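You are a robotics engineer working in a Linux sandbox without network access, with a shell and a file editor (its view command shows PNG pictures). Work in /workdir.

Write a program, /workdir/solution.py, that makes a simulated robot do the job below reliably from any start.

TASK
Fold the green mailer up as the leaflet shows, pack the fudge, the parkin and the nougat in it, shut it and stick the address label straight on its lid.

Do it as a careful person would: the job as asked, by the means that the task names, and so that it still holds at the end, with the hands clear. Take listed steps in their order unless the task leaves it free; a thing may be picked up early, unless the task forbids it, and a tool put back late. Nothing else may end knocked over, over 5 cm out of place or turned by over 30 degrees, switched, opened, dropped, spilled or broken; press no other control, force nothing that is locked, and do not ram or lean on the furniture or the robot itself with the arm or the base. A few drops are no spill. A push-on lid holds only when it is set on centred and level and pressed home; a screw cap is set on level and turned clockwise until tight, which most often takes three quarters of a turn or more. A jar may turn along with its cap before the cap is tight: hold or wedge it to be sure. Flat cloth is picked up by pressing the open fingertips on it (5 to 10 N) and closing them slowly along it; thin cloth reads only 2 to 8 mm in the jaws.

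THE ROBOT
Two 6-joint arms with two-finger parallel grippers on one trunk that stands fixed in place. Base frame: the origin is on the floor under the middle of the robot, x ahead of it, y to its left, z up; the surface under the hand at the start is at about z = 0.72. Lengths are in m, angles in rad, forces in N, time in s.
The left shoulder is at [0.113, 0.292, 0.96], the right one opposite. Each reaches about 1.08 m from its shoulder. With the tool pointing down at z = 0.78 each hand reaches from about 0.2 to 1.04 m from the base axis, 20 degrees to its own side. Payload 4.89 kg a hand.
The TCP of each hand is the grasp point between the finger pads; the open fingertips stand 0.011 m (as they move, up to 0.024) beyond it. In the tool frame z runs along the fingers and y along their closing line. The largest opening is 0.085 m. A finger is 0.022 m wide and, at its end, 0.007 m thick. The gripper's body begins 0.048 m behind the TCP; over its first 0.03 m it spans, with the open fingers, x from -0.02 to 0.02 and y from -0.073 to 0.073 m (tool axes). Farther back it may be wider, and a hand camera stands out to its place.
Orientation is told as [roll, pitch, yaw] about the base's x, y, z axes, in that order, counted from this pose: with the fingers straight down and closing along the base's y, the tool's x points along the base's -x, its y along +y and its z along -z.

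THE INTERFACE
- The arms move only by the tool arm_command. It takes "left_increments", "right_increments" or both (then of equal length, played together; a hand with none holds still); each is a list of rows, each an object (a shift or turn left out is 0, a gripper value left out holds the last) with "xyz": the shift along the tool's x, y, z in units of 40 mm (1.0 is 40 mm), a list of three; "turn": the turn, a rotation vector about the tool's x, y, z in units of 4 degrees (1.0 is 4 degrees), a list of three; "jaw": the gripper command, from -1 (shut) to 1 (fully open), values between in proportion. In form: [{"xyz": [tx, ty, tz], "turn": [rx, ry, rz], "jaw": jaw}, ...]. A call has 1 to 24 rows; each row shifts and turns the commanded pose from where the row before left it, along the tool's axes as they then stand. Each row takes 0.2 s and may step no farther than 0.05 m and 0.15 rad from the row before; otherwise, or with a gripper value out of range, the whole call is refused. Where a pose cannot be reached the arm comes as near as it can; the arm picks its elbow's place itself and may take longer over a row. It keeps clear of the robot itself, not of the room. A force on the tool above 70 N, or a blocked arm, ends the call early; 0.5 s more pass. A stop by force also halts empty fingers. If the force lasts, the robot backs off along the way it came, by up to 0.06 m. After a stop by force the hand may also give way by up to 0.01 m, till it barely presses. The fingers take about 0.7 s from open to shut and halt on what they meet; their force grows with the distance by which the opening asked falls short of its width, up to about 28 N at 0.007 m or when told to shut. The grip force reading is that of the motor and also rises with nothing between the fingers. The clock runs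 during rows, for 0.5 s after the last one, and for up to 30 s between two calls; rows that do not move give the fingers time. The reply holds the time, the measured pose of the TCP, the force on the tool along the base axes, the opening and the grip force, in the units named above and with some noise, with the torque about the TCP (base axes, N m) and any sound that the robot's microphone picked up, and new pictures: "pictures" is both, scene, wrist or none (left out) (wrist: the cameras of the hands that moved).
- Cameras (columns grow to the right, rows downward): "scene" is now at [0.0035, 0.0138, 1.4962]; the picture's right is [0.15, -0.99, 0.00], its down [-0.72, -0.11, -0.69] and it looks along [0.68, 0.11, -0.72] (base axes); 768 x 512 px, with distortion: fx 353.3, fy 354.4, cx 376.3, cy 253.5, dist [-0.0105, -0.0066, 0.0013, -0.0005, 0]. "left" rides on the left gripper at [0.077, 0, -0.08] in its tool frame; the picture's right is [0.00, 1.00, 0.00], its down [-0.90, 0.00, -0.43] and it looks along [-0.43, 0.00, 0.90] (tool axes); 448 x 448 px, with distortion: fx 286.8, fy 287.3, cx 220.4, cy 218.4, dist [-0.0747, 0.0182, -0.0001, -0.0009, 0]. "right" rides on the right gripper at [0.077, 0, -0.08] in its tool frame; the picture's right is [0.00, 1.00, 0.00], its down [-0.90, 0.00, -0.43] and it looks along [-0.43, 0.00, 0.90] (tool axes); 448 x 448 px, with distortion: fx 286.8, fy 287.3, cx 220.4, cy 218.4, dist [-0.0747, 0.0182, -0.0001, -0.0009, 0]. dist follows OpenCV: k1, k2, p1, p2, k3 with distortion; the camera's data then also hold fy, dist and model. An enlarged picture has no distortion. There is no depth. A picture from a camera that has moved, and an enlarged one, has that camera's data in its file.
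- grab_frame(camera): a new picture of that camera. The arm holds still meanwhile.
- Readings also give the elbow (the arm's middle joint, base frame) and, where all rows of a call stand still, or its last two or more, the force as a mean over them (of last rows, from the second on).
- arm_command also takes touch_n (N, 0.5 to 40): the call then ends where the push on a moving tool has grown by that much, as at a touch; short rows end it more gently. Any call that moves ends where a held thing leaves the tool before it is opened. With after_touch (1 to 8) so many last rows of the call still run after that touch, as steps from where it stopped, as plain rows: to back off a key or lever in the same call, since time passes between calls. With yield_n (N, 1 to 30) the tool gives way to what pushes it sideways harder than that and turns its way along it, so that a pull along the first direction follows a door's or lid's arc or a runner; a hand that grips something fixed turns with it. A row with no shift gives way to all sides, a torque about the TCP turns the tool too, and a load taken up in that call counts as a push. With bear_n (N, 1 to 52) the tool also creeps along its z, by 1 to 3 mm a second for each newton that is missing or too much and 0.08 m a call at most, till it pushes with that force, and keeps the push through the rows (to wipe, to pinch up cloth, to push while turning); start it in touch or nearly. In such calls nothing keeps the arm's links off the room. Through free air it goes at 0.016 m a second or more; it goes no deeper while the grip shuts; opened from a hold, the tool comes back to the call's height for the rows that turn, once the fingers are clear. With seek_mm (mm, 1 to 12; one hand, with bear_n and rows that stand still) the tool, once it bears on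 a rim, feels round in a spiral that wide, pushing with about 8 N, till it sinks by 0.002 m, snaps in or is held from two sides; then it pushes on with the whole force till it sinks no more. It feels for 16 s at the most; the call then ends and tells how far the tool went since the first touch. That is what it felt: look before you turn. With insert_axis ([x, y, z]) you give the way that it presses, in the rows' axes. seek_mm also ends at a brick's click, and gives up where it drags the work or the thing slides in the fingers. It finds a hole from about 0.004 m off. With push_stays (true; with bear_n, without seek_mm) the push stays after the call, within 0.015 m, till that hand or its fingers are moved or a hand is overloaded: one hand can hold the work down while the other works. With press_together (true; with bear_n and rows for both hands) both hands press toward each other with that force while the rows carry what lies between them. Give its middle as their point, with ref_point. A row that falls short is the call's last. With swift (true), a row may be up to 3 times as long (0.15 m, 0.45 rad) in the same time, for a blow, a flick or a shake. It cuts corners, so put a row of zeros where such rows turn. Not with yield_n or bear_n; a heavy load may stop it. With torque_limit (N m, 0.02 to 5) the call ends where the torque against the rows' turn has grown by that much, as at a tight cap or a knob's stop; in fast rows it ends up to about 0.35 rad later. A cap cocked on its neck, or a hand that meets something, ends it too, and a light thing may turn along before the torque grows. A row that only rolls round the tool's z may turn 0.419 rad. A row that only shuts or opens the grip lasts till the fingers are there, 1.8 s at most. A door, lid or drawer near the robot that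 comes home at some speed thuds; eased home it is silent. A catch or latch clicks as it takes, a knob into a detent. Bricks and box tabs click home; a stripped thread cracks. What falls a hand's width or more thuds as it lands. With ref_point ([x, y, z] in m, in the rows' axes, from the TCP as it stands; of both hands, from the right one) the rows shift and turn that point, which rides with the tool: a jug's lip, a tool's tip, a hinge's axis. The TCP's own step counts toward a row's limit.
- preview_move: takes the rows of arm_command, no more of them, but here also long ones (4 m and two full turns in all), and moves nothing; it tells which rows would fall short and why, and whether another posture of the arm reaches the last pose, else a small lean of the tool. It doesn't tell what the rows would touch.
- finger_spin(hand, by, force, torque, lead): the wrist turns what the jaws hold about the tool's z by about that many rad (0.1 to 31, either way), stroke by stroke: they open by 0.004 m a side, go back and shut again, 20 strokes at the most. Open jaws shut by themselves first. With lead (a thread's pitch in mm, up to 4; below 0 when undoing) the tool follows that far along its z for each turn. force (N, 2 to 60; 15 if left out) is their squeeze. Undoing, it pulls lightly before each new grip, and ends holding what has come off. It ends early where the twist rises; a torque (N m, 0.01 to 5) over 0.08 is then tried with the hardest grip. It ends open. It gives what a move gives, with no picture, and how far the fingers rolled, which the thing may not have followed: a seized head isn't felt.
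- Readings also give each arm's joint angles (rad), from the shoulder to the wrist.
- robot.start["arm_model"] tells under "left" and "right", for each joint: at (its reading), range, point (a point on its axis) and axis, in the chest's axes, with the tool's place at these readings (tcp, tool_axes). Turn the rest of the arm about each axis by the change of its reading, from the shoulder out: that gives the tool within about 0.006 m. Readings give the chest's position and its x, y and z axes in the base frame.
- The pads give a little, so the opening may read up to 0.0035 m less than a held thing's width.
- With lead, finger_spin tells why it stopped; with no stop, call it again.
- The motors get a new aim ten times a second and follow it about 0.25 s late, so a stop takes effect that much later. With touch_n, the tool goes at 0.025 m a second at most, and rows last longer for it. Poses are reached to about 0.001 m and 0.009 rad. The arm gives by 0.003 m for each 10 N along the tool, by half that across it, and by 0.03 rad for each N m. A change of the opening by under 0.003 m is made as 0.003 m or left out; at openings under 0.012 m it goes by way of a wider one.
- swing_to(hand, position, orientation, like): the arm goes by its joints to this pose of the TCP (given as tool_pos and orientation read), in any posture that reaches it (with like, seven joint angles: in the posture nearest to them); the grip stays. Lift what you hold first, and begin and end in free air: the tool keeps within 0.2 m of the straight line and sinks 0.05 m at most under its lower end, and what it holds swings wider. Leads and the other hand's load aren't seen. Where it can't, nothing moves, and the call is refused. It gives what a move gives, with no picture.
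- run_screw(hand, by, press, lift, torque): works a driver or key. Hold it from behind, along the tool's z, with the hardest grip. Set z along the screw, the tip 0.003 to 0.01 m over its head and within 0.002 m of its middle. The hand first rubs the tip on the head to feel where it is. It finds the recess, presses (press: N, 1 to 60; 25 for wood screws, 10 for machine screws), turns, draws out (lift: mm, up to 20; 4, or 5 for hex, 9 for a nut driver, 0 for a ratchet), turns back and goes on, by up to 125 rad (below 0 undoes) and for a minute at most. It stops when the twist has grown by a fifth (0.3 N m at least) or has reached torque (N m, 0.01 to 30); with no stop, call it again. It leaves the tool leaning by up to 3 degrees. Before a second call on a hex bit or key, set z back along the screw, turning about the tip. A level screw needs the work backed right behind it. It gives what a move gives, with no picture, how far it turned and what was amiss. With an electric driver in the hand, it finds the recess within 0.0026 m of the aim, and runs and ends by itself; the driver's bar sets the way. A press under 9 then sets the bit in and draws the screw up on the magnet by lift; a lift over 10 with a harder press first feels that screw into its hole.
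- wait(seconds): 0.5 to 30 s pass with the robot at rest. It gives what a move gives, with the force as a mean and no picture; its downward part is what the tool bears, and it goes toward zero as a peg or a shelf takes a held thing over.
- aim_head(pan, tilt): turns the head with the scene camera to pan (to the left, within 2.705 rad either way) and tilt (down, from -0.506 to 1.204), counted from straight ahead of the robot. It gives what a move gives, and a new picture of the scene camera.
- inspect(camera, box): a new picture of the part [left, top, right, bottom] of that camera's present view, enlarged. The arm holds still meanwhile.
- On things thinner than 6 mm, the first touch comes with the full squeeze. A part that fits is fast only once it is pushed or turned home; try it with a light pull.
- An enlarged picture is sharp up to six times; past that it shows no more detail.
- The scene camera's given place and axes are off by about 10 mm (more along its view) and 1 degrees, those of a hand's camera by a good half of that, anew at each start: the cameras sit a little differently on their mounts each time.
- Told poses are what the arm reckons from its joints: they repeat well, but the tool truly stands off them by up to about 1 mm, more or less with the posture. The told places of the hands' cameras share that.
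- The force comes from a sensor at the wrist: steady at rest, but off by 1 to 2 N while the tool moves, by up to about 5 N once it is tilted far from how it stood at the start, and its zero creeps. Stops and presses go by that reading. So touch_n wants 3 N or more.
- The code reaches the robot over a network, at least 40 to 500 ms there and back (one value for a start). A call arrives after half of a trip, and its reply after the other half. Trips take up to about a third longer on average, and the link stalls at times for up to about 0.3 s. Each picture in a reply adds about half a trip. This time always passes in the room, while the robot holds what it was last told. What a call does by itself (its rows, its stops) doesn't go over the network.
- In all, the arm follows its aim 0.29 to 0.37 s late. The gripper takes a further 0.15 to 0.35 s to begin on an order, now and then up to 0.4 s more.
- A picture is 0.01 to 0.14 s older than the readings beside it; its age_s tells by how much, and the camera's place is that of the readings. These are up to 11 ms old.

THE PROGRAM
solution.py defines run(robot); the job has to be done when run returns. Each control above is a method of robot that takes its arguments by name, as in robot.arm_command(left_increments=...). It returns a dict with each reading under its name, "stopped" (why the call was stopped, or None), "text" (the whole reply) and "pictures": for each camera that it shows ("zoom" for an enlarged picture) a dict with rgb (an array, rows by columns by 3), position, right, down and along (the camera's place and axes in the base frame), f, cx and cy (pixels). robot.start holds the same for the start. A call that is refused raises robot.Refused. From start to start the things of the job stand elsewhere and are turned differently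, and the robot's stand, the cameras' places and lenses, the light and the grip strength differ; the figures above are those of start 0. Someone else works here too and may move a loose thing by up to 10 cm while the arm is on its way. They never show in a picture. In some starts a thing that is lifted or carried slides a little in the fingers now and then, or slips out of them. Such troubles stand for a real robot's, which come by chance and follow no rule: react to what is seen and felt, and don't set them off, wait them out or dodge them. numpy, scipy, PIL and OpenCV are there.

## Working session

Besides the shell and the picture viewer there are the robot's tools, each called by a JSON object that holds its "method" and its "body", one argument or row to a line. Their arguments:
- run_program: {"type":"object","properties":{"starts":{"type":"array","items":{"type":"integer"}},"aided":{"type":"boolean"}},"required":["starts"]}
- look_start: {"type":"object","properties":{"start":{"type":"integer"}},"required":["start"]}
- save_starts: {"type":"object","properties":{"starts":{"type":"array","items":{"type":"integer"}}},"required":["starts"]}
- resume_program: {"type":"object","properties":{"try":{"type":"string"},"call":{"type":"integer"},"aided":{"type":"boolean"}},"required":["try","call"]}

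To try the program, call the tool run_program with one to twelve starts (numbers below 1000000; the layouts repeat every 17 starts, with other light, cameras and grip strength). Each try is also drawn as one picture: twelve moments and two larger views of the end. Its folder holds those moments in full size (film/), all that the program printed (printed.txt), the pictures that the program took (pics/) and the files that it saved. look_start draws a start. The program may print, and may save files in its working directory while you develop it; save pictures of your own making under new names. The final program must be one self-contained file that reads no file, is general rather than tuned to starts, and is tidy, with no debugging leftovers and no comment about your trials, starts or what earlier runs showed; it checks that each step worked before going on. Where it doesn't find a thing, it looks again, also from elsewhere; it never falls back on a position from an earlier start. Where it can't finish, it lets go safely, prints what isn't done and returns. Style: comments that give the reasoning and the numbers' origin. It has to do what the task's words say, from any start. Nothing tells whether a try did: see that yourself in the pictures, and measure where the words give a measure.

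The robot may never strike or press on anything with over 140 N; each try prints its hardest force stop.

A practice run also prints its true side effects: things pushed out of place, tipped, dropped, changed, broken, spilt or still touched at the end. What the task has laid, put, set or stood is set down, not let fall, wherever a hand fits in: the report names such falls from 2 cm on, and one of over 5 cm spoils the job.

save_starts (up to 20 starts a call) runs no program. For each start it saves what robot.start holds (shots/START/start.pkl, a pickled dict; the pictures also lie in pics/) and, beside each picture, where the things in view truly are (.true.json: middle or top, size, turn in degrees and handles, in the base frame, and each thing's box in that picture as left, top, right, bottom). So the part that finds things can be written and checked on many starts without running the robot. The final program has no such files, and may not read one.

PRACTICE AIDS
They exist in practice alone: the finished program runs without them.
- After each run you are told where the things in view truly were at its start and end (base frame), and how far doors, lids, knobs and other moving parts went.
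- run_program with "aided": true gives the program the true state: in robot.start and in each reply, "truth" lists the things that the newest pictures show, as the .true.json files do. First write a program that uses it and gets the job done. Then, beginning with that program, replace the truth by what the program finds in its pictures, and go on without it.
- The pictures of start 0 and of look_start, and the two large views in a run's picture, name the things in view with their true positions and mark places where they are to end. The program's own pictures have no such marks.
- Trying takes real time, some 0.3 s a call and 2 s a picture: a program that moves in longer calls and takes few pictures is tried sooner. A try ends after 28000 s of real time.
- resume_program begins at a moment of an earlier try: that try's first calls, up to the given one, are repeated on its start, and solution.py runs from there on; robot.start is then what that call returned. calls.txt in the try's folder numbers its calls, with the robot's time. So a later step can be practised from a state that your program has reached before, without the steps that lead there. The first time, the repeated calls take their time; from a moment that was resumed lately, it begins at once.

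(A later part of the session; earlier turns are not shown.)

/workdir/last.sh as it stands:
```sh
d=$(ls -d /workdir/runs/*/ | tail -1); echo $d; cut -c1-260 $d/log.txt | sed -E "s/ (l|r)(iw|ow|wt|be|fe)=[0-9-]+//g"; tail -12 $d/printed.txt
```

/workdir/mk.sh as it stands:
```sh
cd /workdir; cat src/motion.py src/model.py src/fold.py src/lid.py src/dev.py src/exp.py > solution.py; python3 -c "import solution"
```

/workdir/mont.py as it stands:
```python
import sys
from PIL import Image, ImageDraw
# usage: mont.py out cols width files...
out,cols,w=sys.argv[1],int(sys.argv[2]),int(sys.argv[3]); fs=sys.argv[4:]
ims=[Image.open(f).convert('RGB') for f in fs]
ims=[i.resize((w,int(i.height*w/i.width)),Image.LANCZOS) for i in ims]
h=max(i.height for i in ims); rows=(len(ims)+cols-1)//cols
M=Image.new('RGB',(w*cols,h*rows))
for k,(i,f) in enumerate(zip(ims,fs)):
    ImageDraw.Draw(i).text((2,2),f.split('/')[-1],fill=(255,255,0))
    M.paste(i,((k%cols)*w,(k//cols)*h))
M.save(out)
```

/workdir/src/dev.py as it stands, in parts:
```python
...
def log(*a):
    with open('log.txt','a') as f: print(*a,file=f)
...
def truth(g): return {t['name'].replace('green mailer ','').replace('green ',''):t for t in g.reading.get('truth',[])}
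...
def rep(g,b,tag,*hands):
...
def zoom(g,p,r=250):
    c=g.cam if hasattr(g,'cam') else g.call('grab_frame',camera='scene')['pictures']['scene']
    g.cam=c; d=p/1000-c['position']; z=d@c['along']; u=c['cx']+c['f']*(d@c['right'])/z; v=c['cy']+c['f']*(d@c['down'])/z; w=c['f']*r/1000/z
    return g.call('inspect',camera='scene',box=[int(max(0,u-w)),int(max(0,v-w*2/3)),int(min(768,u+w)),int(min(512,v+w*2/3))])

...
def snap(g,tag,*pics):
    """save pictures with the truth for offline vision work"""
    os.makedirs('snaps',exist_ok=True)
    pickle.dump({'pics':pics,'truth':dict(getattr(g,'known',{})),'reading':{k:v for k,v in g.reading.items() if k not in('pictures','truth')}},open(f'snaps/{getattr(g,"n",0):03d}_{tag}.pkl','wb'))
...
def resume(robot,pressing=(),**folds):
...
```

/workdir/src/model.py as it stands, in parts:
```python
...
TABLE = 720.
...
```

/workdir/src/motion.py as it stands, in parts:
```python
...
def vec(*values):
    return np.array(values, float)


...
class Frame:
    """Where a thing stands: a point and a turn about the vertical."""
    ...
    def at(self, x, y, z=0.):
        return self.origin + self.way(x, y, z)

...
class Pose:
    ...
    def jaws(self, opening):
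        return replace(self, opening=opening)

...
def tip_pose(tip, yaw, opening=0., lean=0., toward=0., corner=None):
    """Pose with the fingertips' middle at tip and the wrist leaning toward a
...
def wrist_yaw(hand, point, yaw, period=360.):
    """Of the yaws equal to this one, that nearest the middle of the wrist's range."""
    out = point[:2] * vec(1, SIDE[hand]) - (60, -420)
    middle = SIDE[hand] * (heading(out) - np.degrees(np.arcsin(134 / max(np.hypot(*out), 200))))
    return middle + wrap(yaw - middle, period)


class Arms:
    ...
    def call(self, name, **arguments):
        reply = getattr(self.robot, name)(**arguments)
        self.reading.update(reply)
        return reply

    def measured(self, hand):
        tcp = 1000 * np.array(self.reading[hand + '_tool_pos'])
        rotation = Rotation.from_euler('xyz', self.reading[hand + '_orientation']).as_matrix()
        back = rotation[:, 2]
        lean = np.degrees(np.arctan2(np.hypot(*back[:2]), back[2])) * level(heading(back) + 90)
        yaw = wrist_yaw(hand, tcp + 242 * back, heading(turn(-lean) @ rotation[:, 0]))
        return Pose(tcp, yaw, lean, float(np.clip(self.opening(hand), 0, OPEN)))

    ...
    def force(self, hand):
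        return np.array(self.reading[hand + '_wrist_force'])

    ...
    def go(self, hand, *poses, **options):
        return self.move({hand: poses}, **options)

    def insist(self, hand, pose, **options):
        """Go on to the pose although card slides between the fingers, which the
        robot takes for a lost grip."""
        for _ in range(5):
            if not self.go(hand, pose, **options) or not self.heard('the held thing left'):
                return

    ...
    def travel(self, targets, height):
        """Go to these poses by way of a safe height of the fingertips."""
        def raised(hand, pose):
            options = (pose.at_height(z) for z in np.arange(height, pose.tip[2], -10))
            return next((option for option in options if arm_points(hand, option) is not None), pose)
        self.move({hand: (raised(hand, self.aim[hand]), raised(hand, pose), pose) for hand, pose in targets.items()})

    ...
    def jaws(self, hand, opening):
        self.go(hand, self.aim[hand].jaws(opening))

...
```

```bash
cd /workdir; sh last.sh; d=$(ls -d runs/*/ | tail -1); python3 mont.py tmp/m.png 2 600 $(ls $d/pics/*zoom.png | head -4)
```

```text
/workdir/runs/034_start0/
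[1 645s] astride |r tip=[ 30.1 48. 199.6] e=[0.1 0.4 0.8] F=[-2.2 0.7 0.4] o=69.6 bw=90 fw=90 llw=97 l=1 rlw=96 tf=50 box=[0. 0. 1.],-91.0,0
[2 647s] shut 5 50 |r tip=[ 29.7 43.2 196.3] e=[-0.3 0.5 0.2] F=[-1.9 0.7 0.1] o=63.6 bw=90 fw=90 llw=97 l=3 rlw=96 tf=51 box=[0. 0. 1.],-91.0,0
[3 649s] shut 12 65 |r tip=[ 29.8 26.5 188.7] e=[-0.2 0.4 0.9] F=[-1. 0.8 1.2] o=60.7 fw=90 llw=97 l=10 rlw=96 tf=61 box=[0. 0. 1.],-91.0,0
[4 651s] shut 20 80 |r tip=[ 30.3 10.9 176.9] e=[0.4 0.4 0.9] F=[0.5 0.6 3.3] o=55.2 fw=90 llw=97 l=18 rlw=96 tf=78 box=[0. 0. 1.],-91.0,0
[5 654s] shut 30 95 |r tip=[ 30.1 -4.2 162.3] e=[0.1 0. 2. ] F=[-1.1 -1.2 4.2] o=49.7 fw=90 llw=97 l=28 rlw=96 tf=93 box=[0. 0. 1.],-91.0,0
[6 656s] shut 40 106 |r tip=[ 30.4 -15.1 146.2] e=[0.5 0.2 1.8] F=[ 0.8 -2.2 4.4] o=45.1 fw=90 llw=97 l=37 rlw=96 tf=106 box=[0. 0. 1.],-91.0,0
[9 659s] shut 50 106 |r tip=[ 30.2 -26.7 131.1] e=[ 0.2 -0.4 1.6] F=[ 0.1 -1.6 3.3] o=45.6 fw=90 llw=97 l=46 rlw=96 tf=106 box=[0. 0. 1.],-91.0,0
[10 662s] shut 58 106 |r tip=[ 30.5 -33. 117.5] e=[ 0.6 -0.1 1.2] F=[ 1.1 -2.1 2.9] o=45.6 fw=90 llw=97 l=54 rlw=96 tf=107 box=[0. 0. 1.],-91.0,0
[11 663s] shut 64 106 |r tip=[ 30.3 -37. 107.4] e=[ 0.4 -0.1 1.7] F=[-1.2 -2. 2.1] o=45.6 fw=90 llw=97 l=60 rlw=96 tf=107 box=[0. 0. 1.],-91.0,0
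[12 665s] shut 70 104 |r tip=[ 30.6 -40.9 95.6] e=[ 0.6 -0.8 0.7] F=[ 0.1 -3.3 2.2] o=45.6 fw=90 llw=97 l=67 rlw=96 tf=105 box=[0. 0. 1.],-91.0,0
[14 667s] press 70 |r tip=[ 30.2 -45.8 93.9] e=[0.2 0.2 0.4] F=[ 0.3 -1. 0.1] o=56.4 fw=90 llw=97 l=67 rlw=96 tf=104 box=[0. 0. 1.],-91.0,0
[15 670s] press 72 |r tip=[ 30. -51.4 99.9] e=[ 0.1 -0.2 0.6] F=[0.3 0. 0.8] o=56.4 fw=89 llw=97 l=69 rlw=96 tf=104 box=[0. 0. 1.],-91.0,0
[16 673s] press 75 |r tip=[ 30.1 -54. 104.7] e=[ 0.1 -0.4 0.5] F=[0.4 0.5 2.6] o=56.4 fw=89 llw=97 l=72 rlw=96 tf=102 box=[0. 0. 1.],-91.0,0
[17 674s] press 78 |r tip=[ 29.9 -52.3 103.8] e=[-0.1 -1.2 0.3] F=[ 0.1 -0.7 1.8] o=50.4 fw=89 llw=97 l=76 rlw=96 tf=101 box=[0. 0. 1.],-91.0,0
[18 676s] press 80 |r tip=[ 30.1 -28.6 93.2] e=[ 0.1 -0.7 -0.5] F=[-0.4 -0.6 1.6] o=0.0 fw=89 llw=97 l=78 rlw=96 tf=99 box=[0. 0. 1.],-91.0,0
[19 678s] press 84 |r tip=[ 29.7 -29.5 87.7] e=[-0.3 -0.6 0.5] F=[-0.6 1. 2. ] o=0.0 fw=89 llw=97 l=82 rlw=96 tf=97 box=[0. 0. 1.],-91.0,0
[20 679s] press 87 |r tip=[ 29.6 -30.2 82.6] e=[-0.3 -0.7 0.4] F=[ 0.9 -0.9 1.8] o=0.0 fw=89 llw=97 l=85 rlw=96 tf=94 box=[0. 0. 1.],-91.0,0
[21 681s] press 90 |r tip=[ 30.1 -30.8 77.5] e=[ 0.1 -1. 0.2] F=[0.3 0.7 2.4] o=0.0 fw=89 llw=97 l=88 rlw=96 tf=92 box=[0. 0. 1.],-91.0,0
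[22 682s] press 92 |r tip=[ 30.2 -31. 74.2] e=[ 0.2 -1.1 0.2] F=[0.4 0.4 2.6] o=0.0 fw=89 llw=97 l=90 rlw=96 tf=90 box=[0. 0. 1.],-91.0,0
[24 691s] pressed |r tip=[ 30.2 -31. 74. ] e=[ 0.2 -1.1 0. ] F=[0.3 0.1 2. ] o=0.0 fw=89 llw=97 l=90 rlw=96 tf=90 box=[0. 0. 1.],-91.0,0
[25 694s] shut |r tip=[ 30.6 -30.7 149.7] e=[ 0.6 -0.8 -0.3] F=[ 0.1 -0.5 0.2] o=0.0 fw=89 llw=97 l=90 rlw=96 tf=90 box=[0. 0. 1.],-91.0,0
[29 699s] shut box=[0. 0. 1.],-91.0,0
[32 721s] shut2 box=[0. 0. 1.],-91.0,0
```

View /workdir/tmp/m.png

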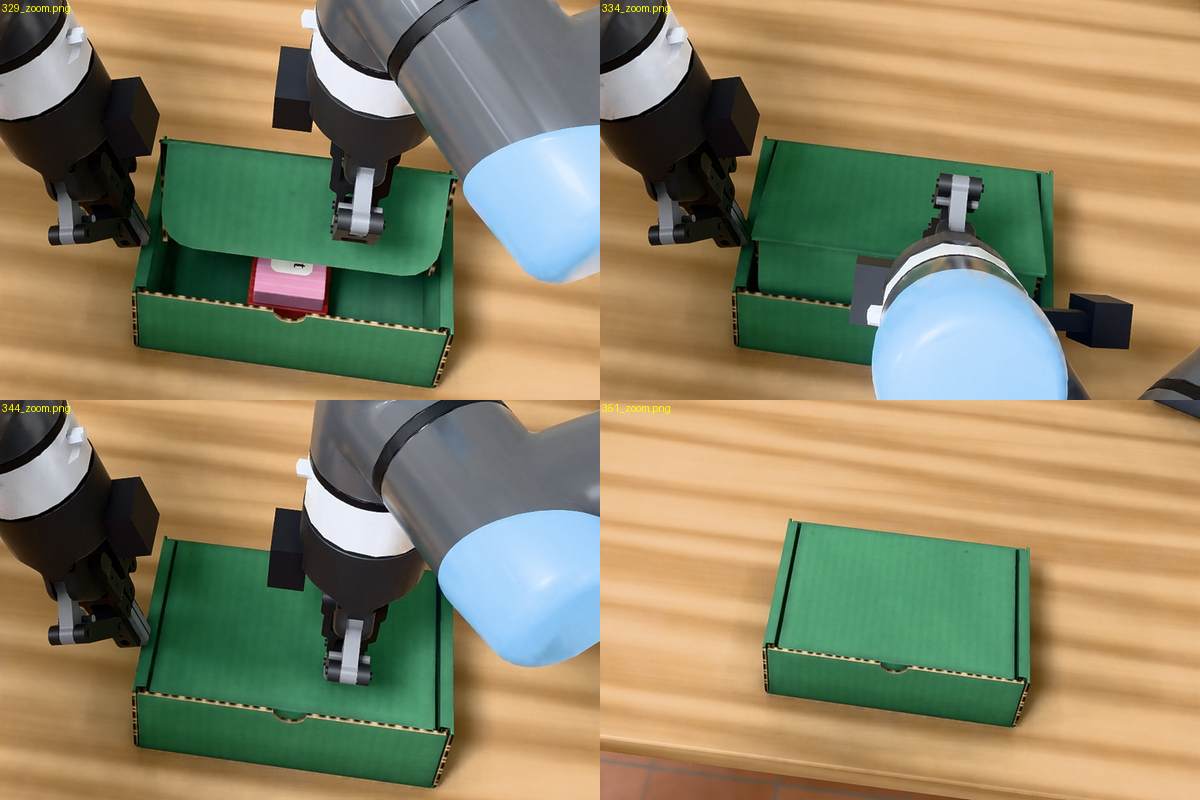

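View /workdir/runs/034_start0/film.png

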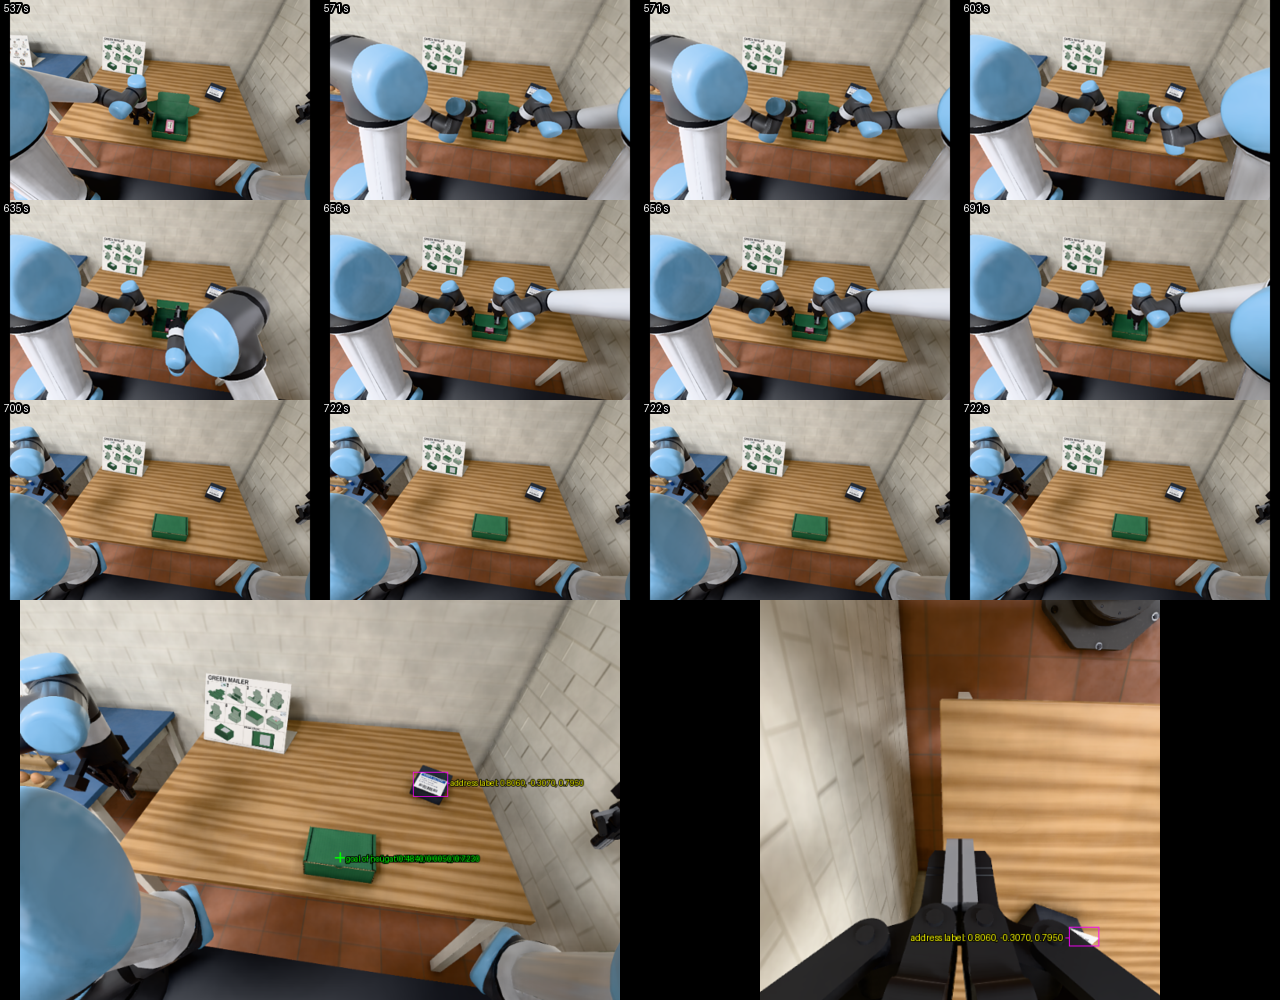

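```bash
cd /workdir; tail -8 runs/034_start0/calls.txt; ls runs/034_start0/film; ls tmp | head -80
```

```text
288 693.9 s arm_command
289 695.3 s arm_command
290 699.4 s arm_command
291 699.7 s grab_frame
292 700.2 s inspect
293 721.3 s wait
294 721.6 s grab_frame
295 722.1 s inspect
00_537s.png
01_571s.png
02_571s.png
03_603s.png
04_635s.png
05_656s.png
06_656s.png
07_691s.png
08_700s.png
09_722s.png
10_722s.png
11_722s.png
a.png
b.png
clear.py
exp_a.py
fake.py
lay.py
m.png
m0.png
m1.png
m2.png
m3.png
plan.py
rect.py
t1.py
top.py
```

```bash
cd /workdir; cat > src/exp.py <<'EOF'
def lgrip(h,L,y,z,dip,o):
    yaw=wrist_yaw(h,L.at(0,-250),L.yaw,180)
    return tip_pose(L.at(0,y,z),yaw,0,90-dip,L.yaw-90).jaws(o)
def lrep(g,tag):
    t=truth(g).get('address label'); log(tag,t)
def hand(g,h,tag):
    p=g.call('grab_frame',camera=h)['pictures'][h]; snap(g,tag,p); lrep(g,tag)
def run(robot):
    j,g,b=resume(robot,front=89,back=89)
    j.height=TABLE+200; h='right'
    L=Frame(vec(806,-307,795),-115)
    zoom(g,L.origin,110)
    g.travel({h:lgrip(h,L,-70,70,55,60)},j.height); hand(g,h,'high')
    g.go(h,lgrip(h,L,-85,8,20,40)); hand(g,h,'front'); rep(g,b,'front',h); log(g.aim[h].yaw, g.reading['right_joint angles'])
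    g.go(h,lgrip(h,L,-60,2,20,30),lgrip(h,L,-32,-2,20,30),step=10); hand(g,h,'in'); rep(g,b,'in',h)
    g.jaws(h,0); hand(g,h,'gripped'); rep(g,b,'gripped',h); zoom(g,L.origin,110)
    for y,z in ((-36,2),(-50,10),(-75,20),(-110,30),(-130,60)):
        g.insist(h,lgrip(h,L,y,z,20,0),step=5); rep(g,b,f'pull {y}',h); hand(g,h,f'pull{y}')
    zoom(g,L.at(0,-70,30),140)
EOF
sh mk.sh
```

```text
(no output)
```

{"method": "resume_program", "body": {
  "try": "034_start0",
  "call": 290,
  "aided": true
}}

```text
start 0: the program ran to its end; ended at 727 s after 22 calls; force stops 0; side effects: none; picture: runs/035_start0/film.png
truly, at the start (base frame, m): green mailer middle [0.65, 0.095, 0.721], turned -128.0 degrees; fudge middle [0.744, 0.534, 0.728], turned 142.0 degrees; green mailer inside top [0.653, 0.093, 0.723], turned -128.0 degrees; parkin middle [0.876, 0.477, 0.728], turned 165.0 degrees; nougat middle [0.885, 0.56, 0.728], turned 175.0 degrees; address label middle [0.806, -0.307, 0.795], turned -115.0 degrees; green mailer right outer wall middle [0.564, -0.016, 0.721], turned to 0.0 degrees (shut 90.0, open 0.0); green mailer right wall top middle [0.54, -0.047, 0.721], turned to 0.0 degrees (shut 90.0, open 0.0); green mailer right inner wall middle [0.516, -0.078, 0.721], turned to 0.0 degrees (shut 90.0, open 0.0); green mailer right back ear middle [0.65, -0.067, 0.721], turned to 0.0 degrees (shut 90.0, open 0.0); green mailer right front ear middle [0.493, 0.054, 0.721], turned to -0.0 degrees (shut 90.0, open 0.0); green mailer back wall middle [0.73, 0.034, 0.721], turned to -0.0 degrees (shut 90.0, open 0.0); green mailer front wall middle [0.571, 0.157, 0.721], turned to 0.0 degrees (shut 90.0, open 0.0); green mailer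 right lid wing middle [0.735, -0.122, 0.721], turned to 0.0 degrees (shut 90.0, open 0.0); green mailer left front ear middle [0.65, 0.258, 0.721], turned to -0.0 degrees (shut 90.0, open 0.0); green mailer lid middle [0.808, -0.027, 0.721], turned to -0.0 degrees (shut 90.0, open 0.0)
truly, at the end (base frame, m): parkin middle [0.485, 0.007, 0.747], turned 179.0 degrees; nougat middle [0.485, 0.007, 0.763], turned 179.0 degrees; address label middle [0.682, -0.25, 0.795], turned -112.0 degrees; label feeder middle [0.717, -0.263, 0.757], turned -112.0 degrees; green mailer right wall top middle [0.478, -0.095, 0.795], turned to 83.5 degrees (shut 90.0, open 0.0); green mailer right outer wall middle [0.478, -0.098, 0.758], turned to 89.7 degrees (shut 90.0, open 0.0); green mailer right inner wall middle [0.479, -0.091, 0.759], turned to 95.9 degrees (shut 90.0, open 0.0); green mailer back wall middle [0.543, 0.004, 0.758], turned to 91.0 degrees (shut 90.0, open 0.0); green mailer lid middle [0.48, 0.005, 0.793], turned to 90.0 degrees (shut 90.0, open 0.0); green mailer tuck flap middle [0.419, 0.006, 0.759], turned to 89.7 degrees (shut 90.0, open 0.0); green mailer front wall middle [0.416, 0.006, 0.758], turned to 89.3 degrees (shut 90.0, open 0.0); green mailer left lid wing middle [0.482, 0.094, 0.766], turned to 96.6 degrees (shut 90.0, open 0.0); green mailer left wall top middle [0.482, 0.105, 0.795], turned to 81.1 degrees (shut 90.0, open 0.0); green mailer left inner wall middle [0.482, 0.101, 0.76], turned to 98.3 degrees (shut 90.0, open 0.0); green mailer left outer wall middle [0.482, 0.109, 0.758], turned to 89.7 degrees (shut 90.0, open 0.0)
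truly, parts that move: green mailer right outer wall turns from 90 (shut) to 0 (open) degrees: 0 at the start, 0 to 89.7 on the way, 89.7 at the end; green mailer right wall top turns from 90 (shut) to 0 (open) degrees: 0 at the start, 0 to 83.5 on the way, 83.5 at the end; green mailer right inner wall turns from 90 (shut) to 0 (open) degrees: 0 at the start, 0 to 95.9 on the way, 95.9 at the end; green mailer right back ear turns from 90 (shut) to 0 (open) degrees: 0 at the start, 0 to 0 on the way, 0 at the end; green mailer right front ear turns from 90 (shut) to 0 (open) degrees: -0 at the start, -0 to -0 on the way, -0 at the end; green mailer back wall turns from 90 (shut) to 0 (open) degrees: -0 at the start, -0 to 91 on the way, 91 at the end; green mailer front wall turns from 90 (shut) to 0 (open) degrees: 0 at the start, 0 to 89.5 on the way, 89.3 at the end; green mailer right lid wing turns from 90 (shut) to 0 (open) degrees: 0 at the start, 0 to 96.4 on the way, 96.3 at the end
```

```bash
cd /workdir; sh last.sh; d=$(ls -d runs/*/ | tail -1); python3 mont.py tmp/m.png 4 400 $(ls $d/pics/*zoom.png $d/pics/*right.png| sort -t/ -k5)
```

```text
/workdir/runs/035_start0/
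high {'name': 'address label', 'centre': [0.806, -0.307, 0.795], 'size': [0.1, 0.092, 0.0], 'yaw': -115.0, 'tilt': 0, 'foot_top_z': [0.794, 0.796]}
front {'name': 'address label', 'centre': [0.806, -0.307, 0.795], 'size': [0.1, 0.092, 0.0], 'yaw': -115.0, 'tilt': 0, 'foot_top_z': [0.794, 0.796]}
[6 707s] front |r tip=[271.3 252.9 85.6] e=[0.4 0.7 2. ] F=[-0.7 -1.8 -1. ] o=40.3 bw=91 fw=89 llw=97 l=90 tf=90
65.0 [0.255, 1.005, 0.0, 1.902, 4.037, 2.21, -1.293]
in {'name': 'address label', 'centre': [0.806, -0.307, 0.795], 'size': [0.1, 0.092, 0.0], 'yaw': -115.0, 'tilt': 0, 'foot_top_z': [0.794, 0.796]}
[8 709s] in |r tip=[293.8 302.7 74.9] e=[0.8 1.2 1.7] F=[-1.4 -1.9 -1.2] o=30.5 bw=91 l=90 tf=90
gripped {'name': 'address label', 'centre': [0.806, -0.307, 0.8], 'size': [0.1, 0.092, 0.0], 'yaw': -115.0, 'tilt': 0, 'foot_top_z': [0.794, 0.805]}
[10 712s] gripped |r tip=[294.8 304.2 79.8] e=[1.5 1.9 6.4] F=[0.8 1.1 8.9] o=0.7 bw=91 l=90
[12 714s] pull -36 |r tip=[294.9 304.2 80.1] e=[3.3 5.6 2.9] F=[ 3.4 11.7 1.2] o=0.5 bw=91 l=90
pull-36 {'name': 'address label', 'centre': [0.806, -0.307, 0.8], 'size': [0.1, 0.092, 0.0], 'yaw': -115.0, 'tilt': 0, 'foot_top_z': [0.794, 0.805]}
[14 716s] pull -50 |r tip=[287.8 288.2 82. ] e=[ 1.9 2.5 -2.7] F=[ 1.7 3.6 -11.2] o=0.5 bw=91 fw=89 l=90 tf=90
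pull-50 {'name': 'address label', 'centre': [0.791, -0.3, 0.801], 'size': [0.1, 0.092, 0.0], 'yaw': -114.0, 'tilt': 0, 'foot_top_z': [0.794, 0.807]}
[16 719s] pull -75 |r tip=[277.2 264.6 91.1] e=[ 1.5 1.8 -3.5] F=[ -0.2 0.7 -13.6] o=1.9 bw=91 fw=89 llw=97 l=90 tf=90
pull-75 {'name': 'address label', 'centre': [0.768, -0.289, 0.808], 'size': [0.1, 0.092, 0.0], 'yaw': -114.0, 'tilt': 3, 'foot_top_z': [0.798, 0.818]}
[18 722s] pull -110 |r tip=[262.9 233.4 102.2] e=[ 1.4 2.5 -2.4] F=[ 0.5 1.3 -14.2] o=3.1 bw=91 fw=89 llw=97 l=90 tf=90
pull-110 {'name': 'address label', 'centre': [0.736, -0.273, 0.814], 'size': [0.1, 0.092, 0.0], 'yaw': -114.0, 'tilt': 7, 'foot_top_z': [0.8, 0.828]}
[20 726s] pull -130 |r tip=[253.7 214.8 135.4] e=[0.5 2.1 0.7] F=[ -0.5 1. -15.5] o=1.2 bw=91 fw=89 llw=97 l=90 tf=90
pull-130 {'name': 'address label', 'centre': [0.708, -0.26, 0.831], 'size': [0.1, 0.092, 0.0], 'yaw': -112.0, 'tilt': 18, 'foot_top_z': [0.807, 0.856]}
```

View /workdir/tmp/m.png

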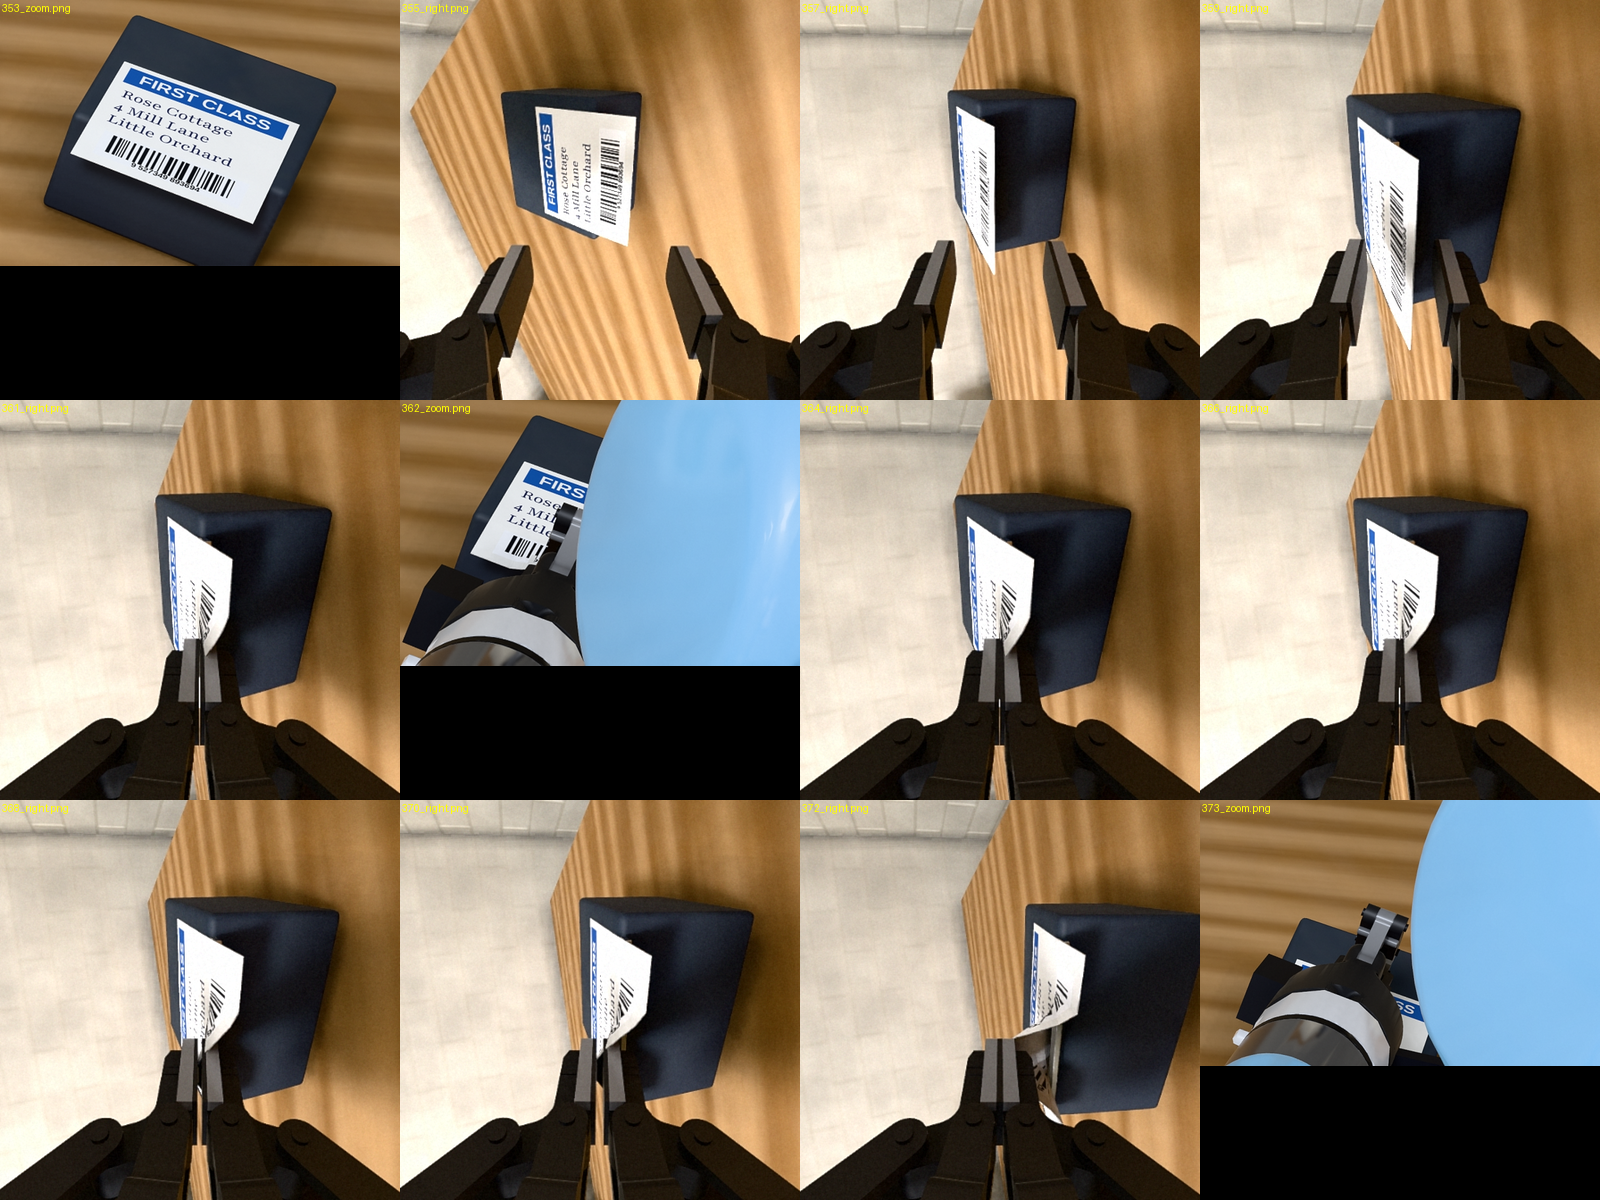

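```bash
cd /workdir; python3 - <<'EOF'
from PIL import Image
d='runs/035_start0/pics/'
ims=[Image.open(d+n).crop(b).resize((640,800),Image.LANCZOS) for n,b in (('359_right.png',(130,80,350,355)),('361_right.png',(130,80,350,355)),('372_right.png',(160,80,380,355)))]
m=Image.new('RGB',(1920,800))
for i,a in enumerate(ims): m.paste(a,(640*i,0))
m.save('tmp/m.png')
EOF
grep -n "label feeder" -r shots/*/pics/*.true.json | head -2 | cut -c1-100; python3 - <<'EOF'
import json,glob
for f in sorted(glob.glob('/workdir/shots/*/pics/*.true.json')):
    for t in json.load(open(f))['things']:
        if 'feeder' in t['name']: print(f,t); break
    else: continue
    break
EOF
grep -n ">" runs/035_start0/log.txt; cat runs/035_start0/calls.txt | tail -24
```

```text
shots/10/pics/000_left.true.json:1:{"time_s": 0.0, "things": [{"name": "green mailer", "centre": [0.
shots/10/pics/000_right.true.json:1:{"time_s": 0.0, "things": [{"name": "green mailer", "centre": [0
/workdir/shots/10/pics/000_left.true.json {'name': 'label feeder', 'centre': [0.758, -0.458, 0.757], 'size': [0.12, 0.118, 0.075], 'yaw': -129.0, 'tilt': 0, 'foot_top_z': [0.72, 0.795]}
289 695.3 s arm_command
290 699.4 s arm_command
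291 699.7 s grab_frame
292 700.2 s inspect
293 704.0 s arm_command
294 704.4 s grab_frame
295 706.6 s arm_command
296 706.9 s grab_frame
297 709.3 s arm_command
298 709.6 s grab_frame
299 711.6 s arm_command
300 711.9 s grab_frame
301 712.5 s inspect
302 714.1 s arm_command
303 714.5 s grab_frame
304 716.5 s arm_command
305 716.8 s grab_frame
306 719.3 s arm_command
307 719.6 s grab_frame
308 722.4 s arm_command
309 722.8 s grab_frame
310 725.6 s arm_command
311 725.9 s grab_frame
312 726.5 s inspect
```

View /workdir/tmp/m.png

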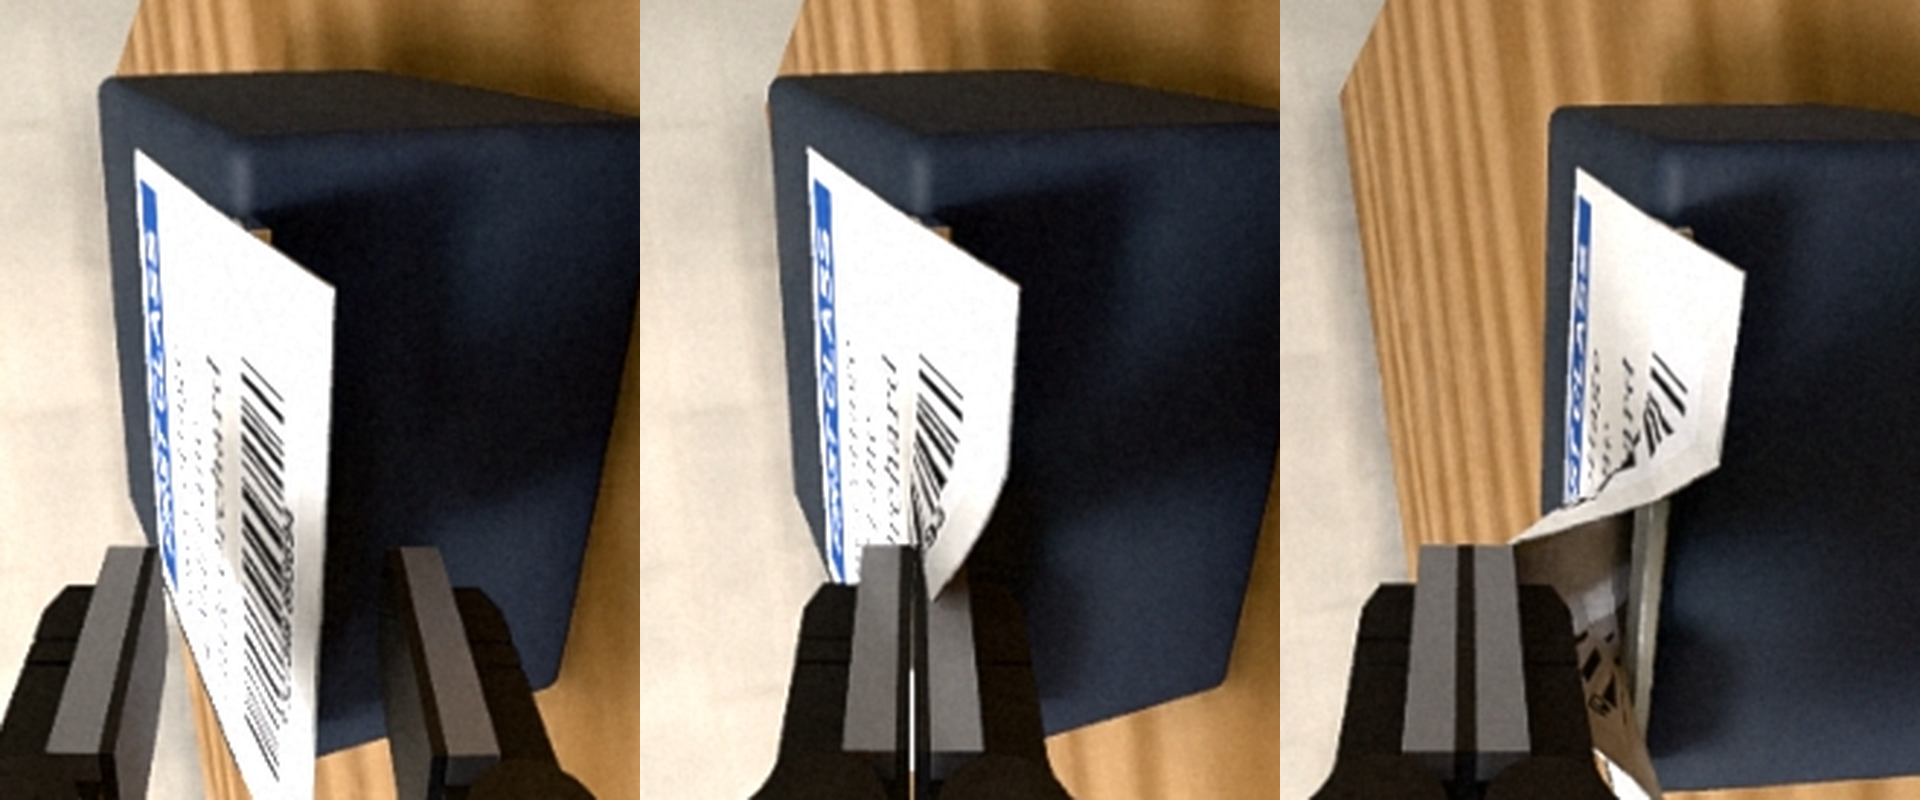

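```bash
cd /workdir; python3 - <<'EOF'
s=open('src/exp.py').read()
a=s.index('def run(')
s=s[:a]+'''def run(robot):
    j,g,b=resume(robot,front=89,back=89)
    j.height=TABLE+200; h='right'
    L=Frame(vec(806,-307,795),-115); b=L
    g.travel({h:lgrip(h,L,-85,8,10,30)},j.height)
    g.aim[h]=replace(g.measured(h),opening=30)
    g.go(h,lgrip(h,L,-60,0,10,30),lgrip(h,L,-38,-1,10,30),step=10); rep(g,b,'in',h)
    snap(g,'in',g.call('inspect',camera=h,box=[150,100,330,380])['pictures']['zoom'])
    for o in (16,12,0):
        g.jaws(h,o); rep(g,b,f'jaws {o} f={g.reading[h+"_finger_force"]}',h)
    g.call('inspect',camera=h,box=[150,100,330,380])
    for y,z in ((-38,2),(-37,5),(-35,10),(-31,16),(-26,22),(-20,28),(-12,36),(-2,46),(10,58),(25,72),(40,90)):
        g.insist(h,lgrip(h,L,y,z,10,0),step=2); g.call('wait',seconds=1); rep(g,b,f'pull {y} {z}',h); hand(g,h,f'pull{y}')
        if g.force(h)[2]<-13: break
'''
s=s.replace("t=truth(g).get('address label'); log(tag,t)","T=truth(g); log('      ',*[(T[n]['centre'],T[n]['yaw'],T[n]['tilt'],T[n]['foot_top_z']) for n in ('address label','label feeder') if n in T])")
open('src/exp.py','w').write(s)
EOF
sh mk.sh
```

```text
(no output)
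```

{"method": "resume_program", "body": {
  "try": "034_start0",
  "call": 290,
  "aided": true
}}

```text
start 0: the program ran to its end; ended at 776 s after 40 calls; force stops 0; side effects: none; picture: runs/036_start0/film.png
truly, at the start (base frame, m): green mailer middle [0.65, 0.095, 0.721], turned -128.0 degrees; fudge middle [0.744, 0.534, 0.728], turned 142.0 degrees; green mailer inside top [0.653, 0.093, 0.723], turned -128.0 degrees; parkin middle [0.876, 0.477, 0.728], turned 165.0 degrees; nougat middle [0.885, 0.56, 0.728], turned 175.0 degrees; address label middle [0.806, -0.307, 0.795], turned -115.0 degrees; green mailer right outer wall middle [0.564, -0.016, 0.721], turned to 0.0 degrees (shut 90.0, open 0.0); green mailer right wall top middle [0.54, -0.047, 0.721], turned to 0.0 degrees (shut 90.0, open 0.0); green mailer right inner wall middle [0.516, -0.078, 0.721], turned to 0.0 degrees (shut 90.0, open 0.0); green mailer right back ear middle [0.65, -0.067, 0.721], turned to 0.0 degrees (shut 90.0, open 0.0); green mailer right front ear middle [0.493, 0.054, 0.721], turned to -0.0 degrees (shut 90.0, open 0.0); green mailer back wall middle [0.73, 0.034, 0.721], turned to -0.0 degrees (shut 90.0, open 0.0); green mailer front wall middle [0.571, 0.157, 0.721], turned to 0.0 degrees (shut 90.0, open 0.0); green mailer right lid wing middle [0.735, -0.122, 0.721], turned to 0.0 degrees (shut 90.0, open 0.0); green mailer left front ear middle [0.65, 0.258, 0.721], turned to -0.0 degrees (shut 90.0, open 0.0); green mailer lid middle [0.808, -0.027, 0.721], turned to -0.0 degrees (shut 90.0, open 0.0)
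truly, at the end (base frame, m): address label middle [0.806, -0.307, 0.795], turned -115.0 degrees; label feeder middle [0.84, -0.323, 0.757], turned -115.0 degrees
truly, parts that move: green mailer right outer wall turns from 90 (shut) to 0 (open) degrees: 0 at the start, 0 to 89.7 on the way, 89.7 at the end; green mailer right wall top turns from 90 (shut) to 0 (open) degrees: 0 at the start, 0 to 83.5 on the way, 83.5 at the end; green mailer right inner wall turns from 90 (shut) to 0 (open) degrees: 0 at the start, 0 to 95.9 on the way, 95.9 at the end; green mailer right back ear turns from 90 (shut) to 0 (open) degrees: 0 at the start, 0 to 0 on the way, 0 at the end; green mailer right front ear turns from 90 (shut) to 0 (open) degrees: -0 at the start, -0 to -0 on the way, -0 at the end; green mailer back wall turns from 90 (shut) to 0 (open) degrees: -0 at the start, -0 to 91 on the way, 91 at the end; green mailer front wall turns from 90 (shut) to 0 (open) degrees: 0 at the start, 0 to 89.3 on the way, 89.3 at the end; green mailer right lid wing turns from 90 (shut) to 0 (open) degrees: 0 at the start, 0 to 96.3 on the way, 96.3 at the end
```

```bash
cd /workdir; sh last.sh | sed -E 's/ (bw|fw|llw|rlw|l|tf)=[0-9-]+//g'; d=$(ls -d runs/*/ | tail -1); python3 mont.py tmp/m.png 5 340 $(ls $d/pics/*zoom.png $d/pics/*right.png| sort -t/ -k5)
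```

```text
/workdir/runs/036_start0/
   [1]> the right forearm leant on something, up to 98 N
   [1]> hardest press of base, trunk or arm so far: 40 N
   [1]> stops so far: 1
   [1]> stopped in row 17 (right hand): the arm was blocked (forearm on something outside); the commanded pose is now the measured one
   [2]> the right forearm leant on something, up to 95 N
   [2]> hardest press of base, trunk or arm so far: 89 N
   [2]> stops so far: 2
   [2]> stopped in row 4 (right hand): the arm was blocked (forearm on something outside); the commanded pose is now the measured one
[2 707s] in |r tip=[ -1.1 -78.4 58.6] e=[-0.7 5.5 2.3] F=[-0.7 -2.6 -1.8] o=30.0 box=[-145. -427. -74.],-91.0,0
   [4]> hardest press of base, trunk or arm so far: 89 N
   [4]> stops so far: 2
[4 709s] jaws 16 f=0.1 |r tip=[ -1.2 -77.5 58.4] e=[-0.7 5.6 2.3] F=[-1. -2.7 -1.8] o=16.1 box=[-145. -427. -74.],-91.0,0
   [5]> hardest press of base, trunk or arm so far: 89 N
   [5]> stops so far: 2
[5 711s] jaws 12 f=0.1 |r tip=[ -1.2 -77.4 58.4] e=[-0.7 5.6 2.3] F=[-0.6 -2.4 -1.5] o=12.0 box=[-145. -427. -74.],-91.0,0
   [6]> hardest press of base, trunk or arm so far: 89 N
   [6]> stops so far: 2
[6 713s] jaws 0 f=23.1 |r tip=[ -1.2 -77.6 58.4] e=[-0.7 5.6 2.3] F=[-0.9 -2.4 -1.9] o=0.0 box=[-145. -427. -74.],-91.0,0
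   [8]> the right forearm leant on something, up to 78 N
   [8]> hardest press of base, trunk or arm so far: 89 N
   [8]> stops so far: 3
   [8]> stopped in row 12 (right hand): the arm was blocked (forearm on something outside); the commanded pose is now the measured one
   [9]> hardest press of base, trunk or arm so far: 89 N
   [9]> stops so far: 3
[9 719s] pull -38 2 |r tip=[ -2.1 -66.6 59.7] e=[-1.7 11.4 9.7] F=[-0.8 -2.5 -2. ] o=0.0 box=[-145. -427. -74.],-91.0,0
       ([0.806, -0.307, 0.795], -115.0, 0, [0.794, 0.796]) ([0.84, -0.323, 0.757], -115.0, 0, [0.72, 0.795])
   [11]> the right forearm leant on something, up to 70 N
   [11]> hardest press of base, trunk or arm so far: 89 N
   [11]> stops so far: 4
   [11]> stopped in row 14 (right hand): the arm was blocked (forearm on something outside); the commanded pose is now the measured one
   [12]> hardest press of base, trunk or arm so far: 89 N
   [12]> stops so far: 4
[12 726s] pull -37 5 |r tip=[ -3.2 -52.9 61.4] e=[-2.7 19.2 17.6] F=[-0.9 -2.2 -1.4] o=0.0
       ([0.806, -0.307, 0.795], -115.0, 0, [0.794, 0.796]) ([0.84, -0.323, 0.757], -115.0, 0, [0.72, 0.795])
   [14]> the right forearm leant on something, up to 76 N
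   [14]> hardest press of base, trunk or arm so far: 89 N
   [14]> stops so far: 5
   [14]> stopped in row 15 (right hand): the arm was blocked (forearm on something outside); the commanded pose is now the measured one
   [15]> hardest press of base, trunk or arm so far: 89 N
   [15]> stops so far: 5
[15 733s] pull -35 10 |r tip=[ -5.3 -34.2 61.6] e=[-4.9 25.6 28.6] F=[-0.9 -2.7 -1.4] o=0.0
       ([0.806, -0.307, 0.795], -115.0, 0, [0.794, 0.796]) ([0.84, -0.323, 0.757], -115.0, 0, [0.72, 0.795])
   [17]> the right forearm leant on something, up to 72 N
   [17]> hardest press of base, trunk or arm so far: 89 N
   [17]> stops so far: 6
   [17]> stopped in row 17 (right hand): the arm was blocked (forearm on something outside); the commanded pose is now the measured one
   [18]> hardest press of base, trunk or arm so far: 89 N
   [18]> stops so far: 6
[18 740s] pull -31 16 |r tip=[-7.3 -9.8 63.3] e=[-6.9 24.9 44.5] F=[-1.2 -2.6 -1.6] o=0.0
       ([0.806, -0.307, 0.795], -115.0, 0, [0.794, 0.796]) ([0.84, -0.323, 0.757], -115.0, 0, [0.72, 0.795])
   [20]> hardest press of base, trunk or arm so far: 89 N
   [20]> stops so far: 6
   [21]> hardest press of base, trunk or arm so far: 89 N
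   [21]> stops so far: 6
[21 745s] pull -26 22 |r tip=[-6.8 -1.2 66.9] e=[-6.5 24.7 44.2] F=[-0.9 -2.6 -1.2] o=0.0
       ([0.806, -0.307, 0.795], -115.0, 0, [0.794, 0.796]) ([0.84, -0.323, 0.757], -115.0, 0, [0.72, 0.795])
   [23]> hardest press of base, trunk or arm so far: 89 N
   [23]> stops so far: 6
   [24]> hardest press of base, trunk or arm so far: 89 N
   [24]> stops so far: 6
[24 749s] pull -20 28 |r tip=[-7.4 4.8 73.7] e=[-7.1 24.7 45. ] F=[-1. -2.6 -1.4] o=0.0
       ([0.806, -0.307, 0.795], -115.0, 0, [0.794, 0.796]) ([0.84, -0.323, 0.757], -115.0, 0, [0.72, 0.795])
   [26]> hardest press of base, trunk or arm so far: 89 N
   [26]> stops so far: 6
   [27]> hardest press of base, trunk or arm so far: 89 N
   [27]> stops so far: 6
[27 754s] pull -12 36 |r tip=[-6.9 12.5 81.8] e=[-6.6 24.4 45.1] F=[-1.1 -2.7 -1.1] o=0.0
       ([0.806, -0.307, 0.795], -115.0, 0, [0.794, 0.796]) ([0.84, -0.323, 0.757], -115.0, 0, [0.72, 0.795])
   [29]> hardest press of base, trunk or arm so far: 89 N
   [29]> stops so far: 6
   [30]> hardest press of base, trunk or arm so far: 89 N
   [30]> stops so far: 6
[30 759s] pull -2 46 |r tip=[-7.6 22.4 91.1] e=[-7.3 24.3 44.4] F=[-0.9 -2.3 -1.5] o=0.0
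       ([0.806, -0.307, 0.795], -115.0, 0, [0.794, 0.796]) ([0.84, -0.323, 0.757], -115.0, 0, [0.72, 0.795])
   [32]> hardest press of base, trunk or arm so far: 89 N
   [32]> stops so far: 6
   [33]> hardest press of base, trunk or arm so far: 89 N
   [33]> stops so far: 6
[33 764s] pull 10 58 |r tip=[ -6.8 33.7 103.1] e=[-6.5 23.6 44.4] F=[-1.1 -2.5 -1.5] o=0.0
       ([0.806, -0.307, 0.795], -115.0, 0, [0.794, 0.796]) ([0.84, -0.323, 0.757], -115.0, 0, [0.72, 0.795])
   [35]> hardest press of base, trunk or arm so far: 89 N
   [35]> stops so far: 6
   [36]> hardest press of base, trunk or arm so far: 89 N
   [36]> stops so far: 6
[36 770s] pull 25 72 |r tip=[ -6.5 48.5 117.8] e=[-6.2 23.4 45.1] F=[-1.2 -2.4 -1.2] o=0.0
       ([0.806, -0.307, 0.795], -115.0, 0, [0.794, 0.796]) ([0.84, -0.323, 0.757], -115.0, 0, [0.72, 0.795])
   [38]> hardest press of base, trunk or arm so far: 89 N
   [38]> stops so far: 6
   [39]> hardest press of base, trunk or arm so far: 89 N
   [39]> stops so far: 6
[39 776s] pull 40 90 |r tip=[ -6.5 63.1 136.3] e=[-6.2 23. 45.6] F=[-1. -2.9 -1.6] o=0.0
       ([0.806, -0.307, 0.795], -115.0, 0, [0.794, 0.796]) ([0.84, -0.323, 0.757], -115.0, 0, [0.72, 0.795])
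```

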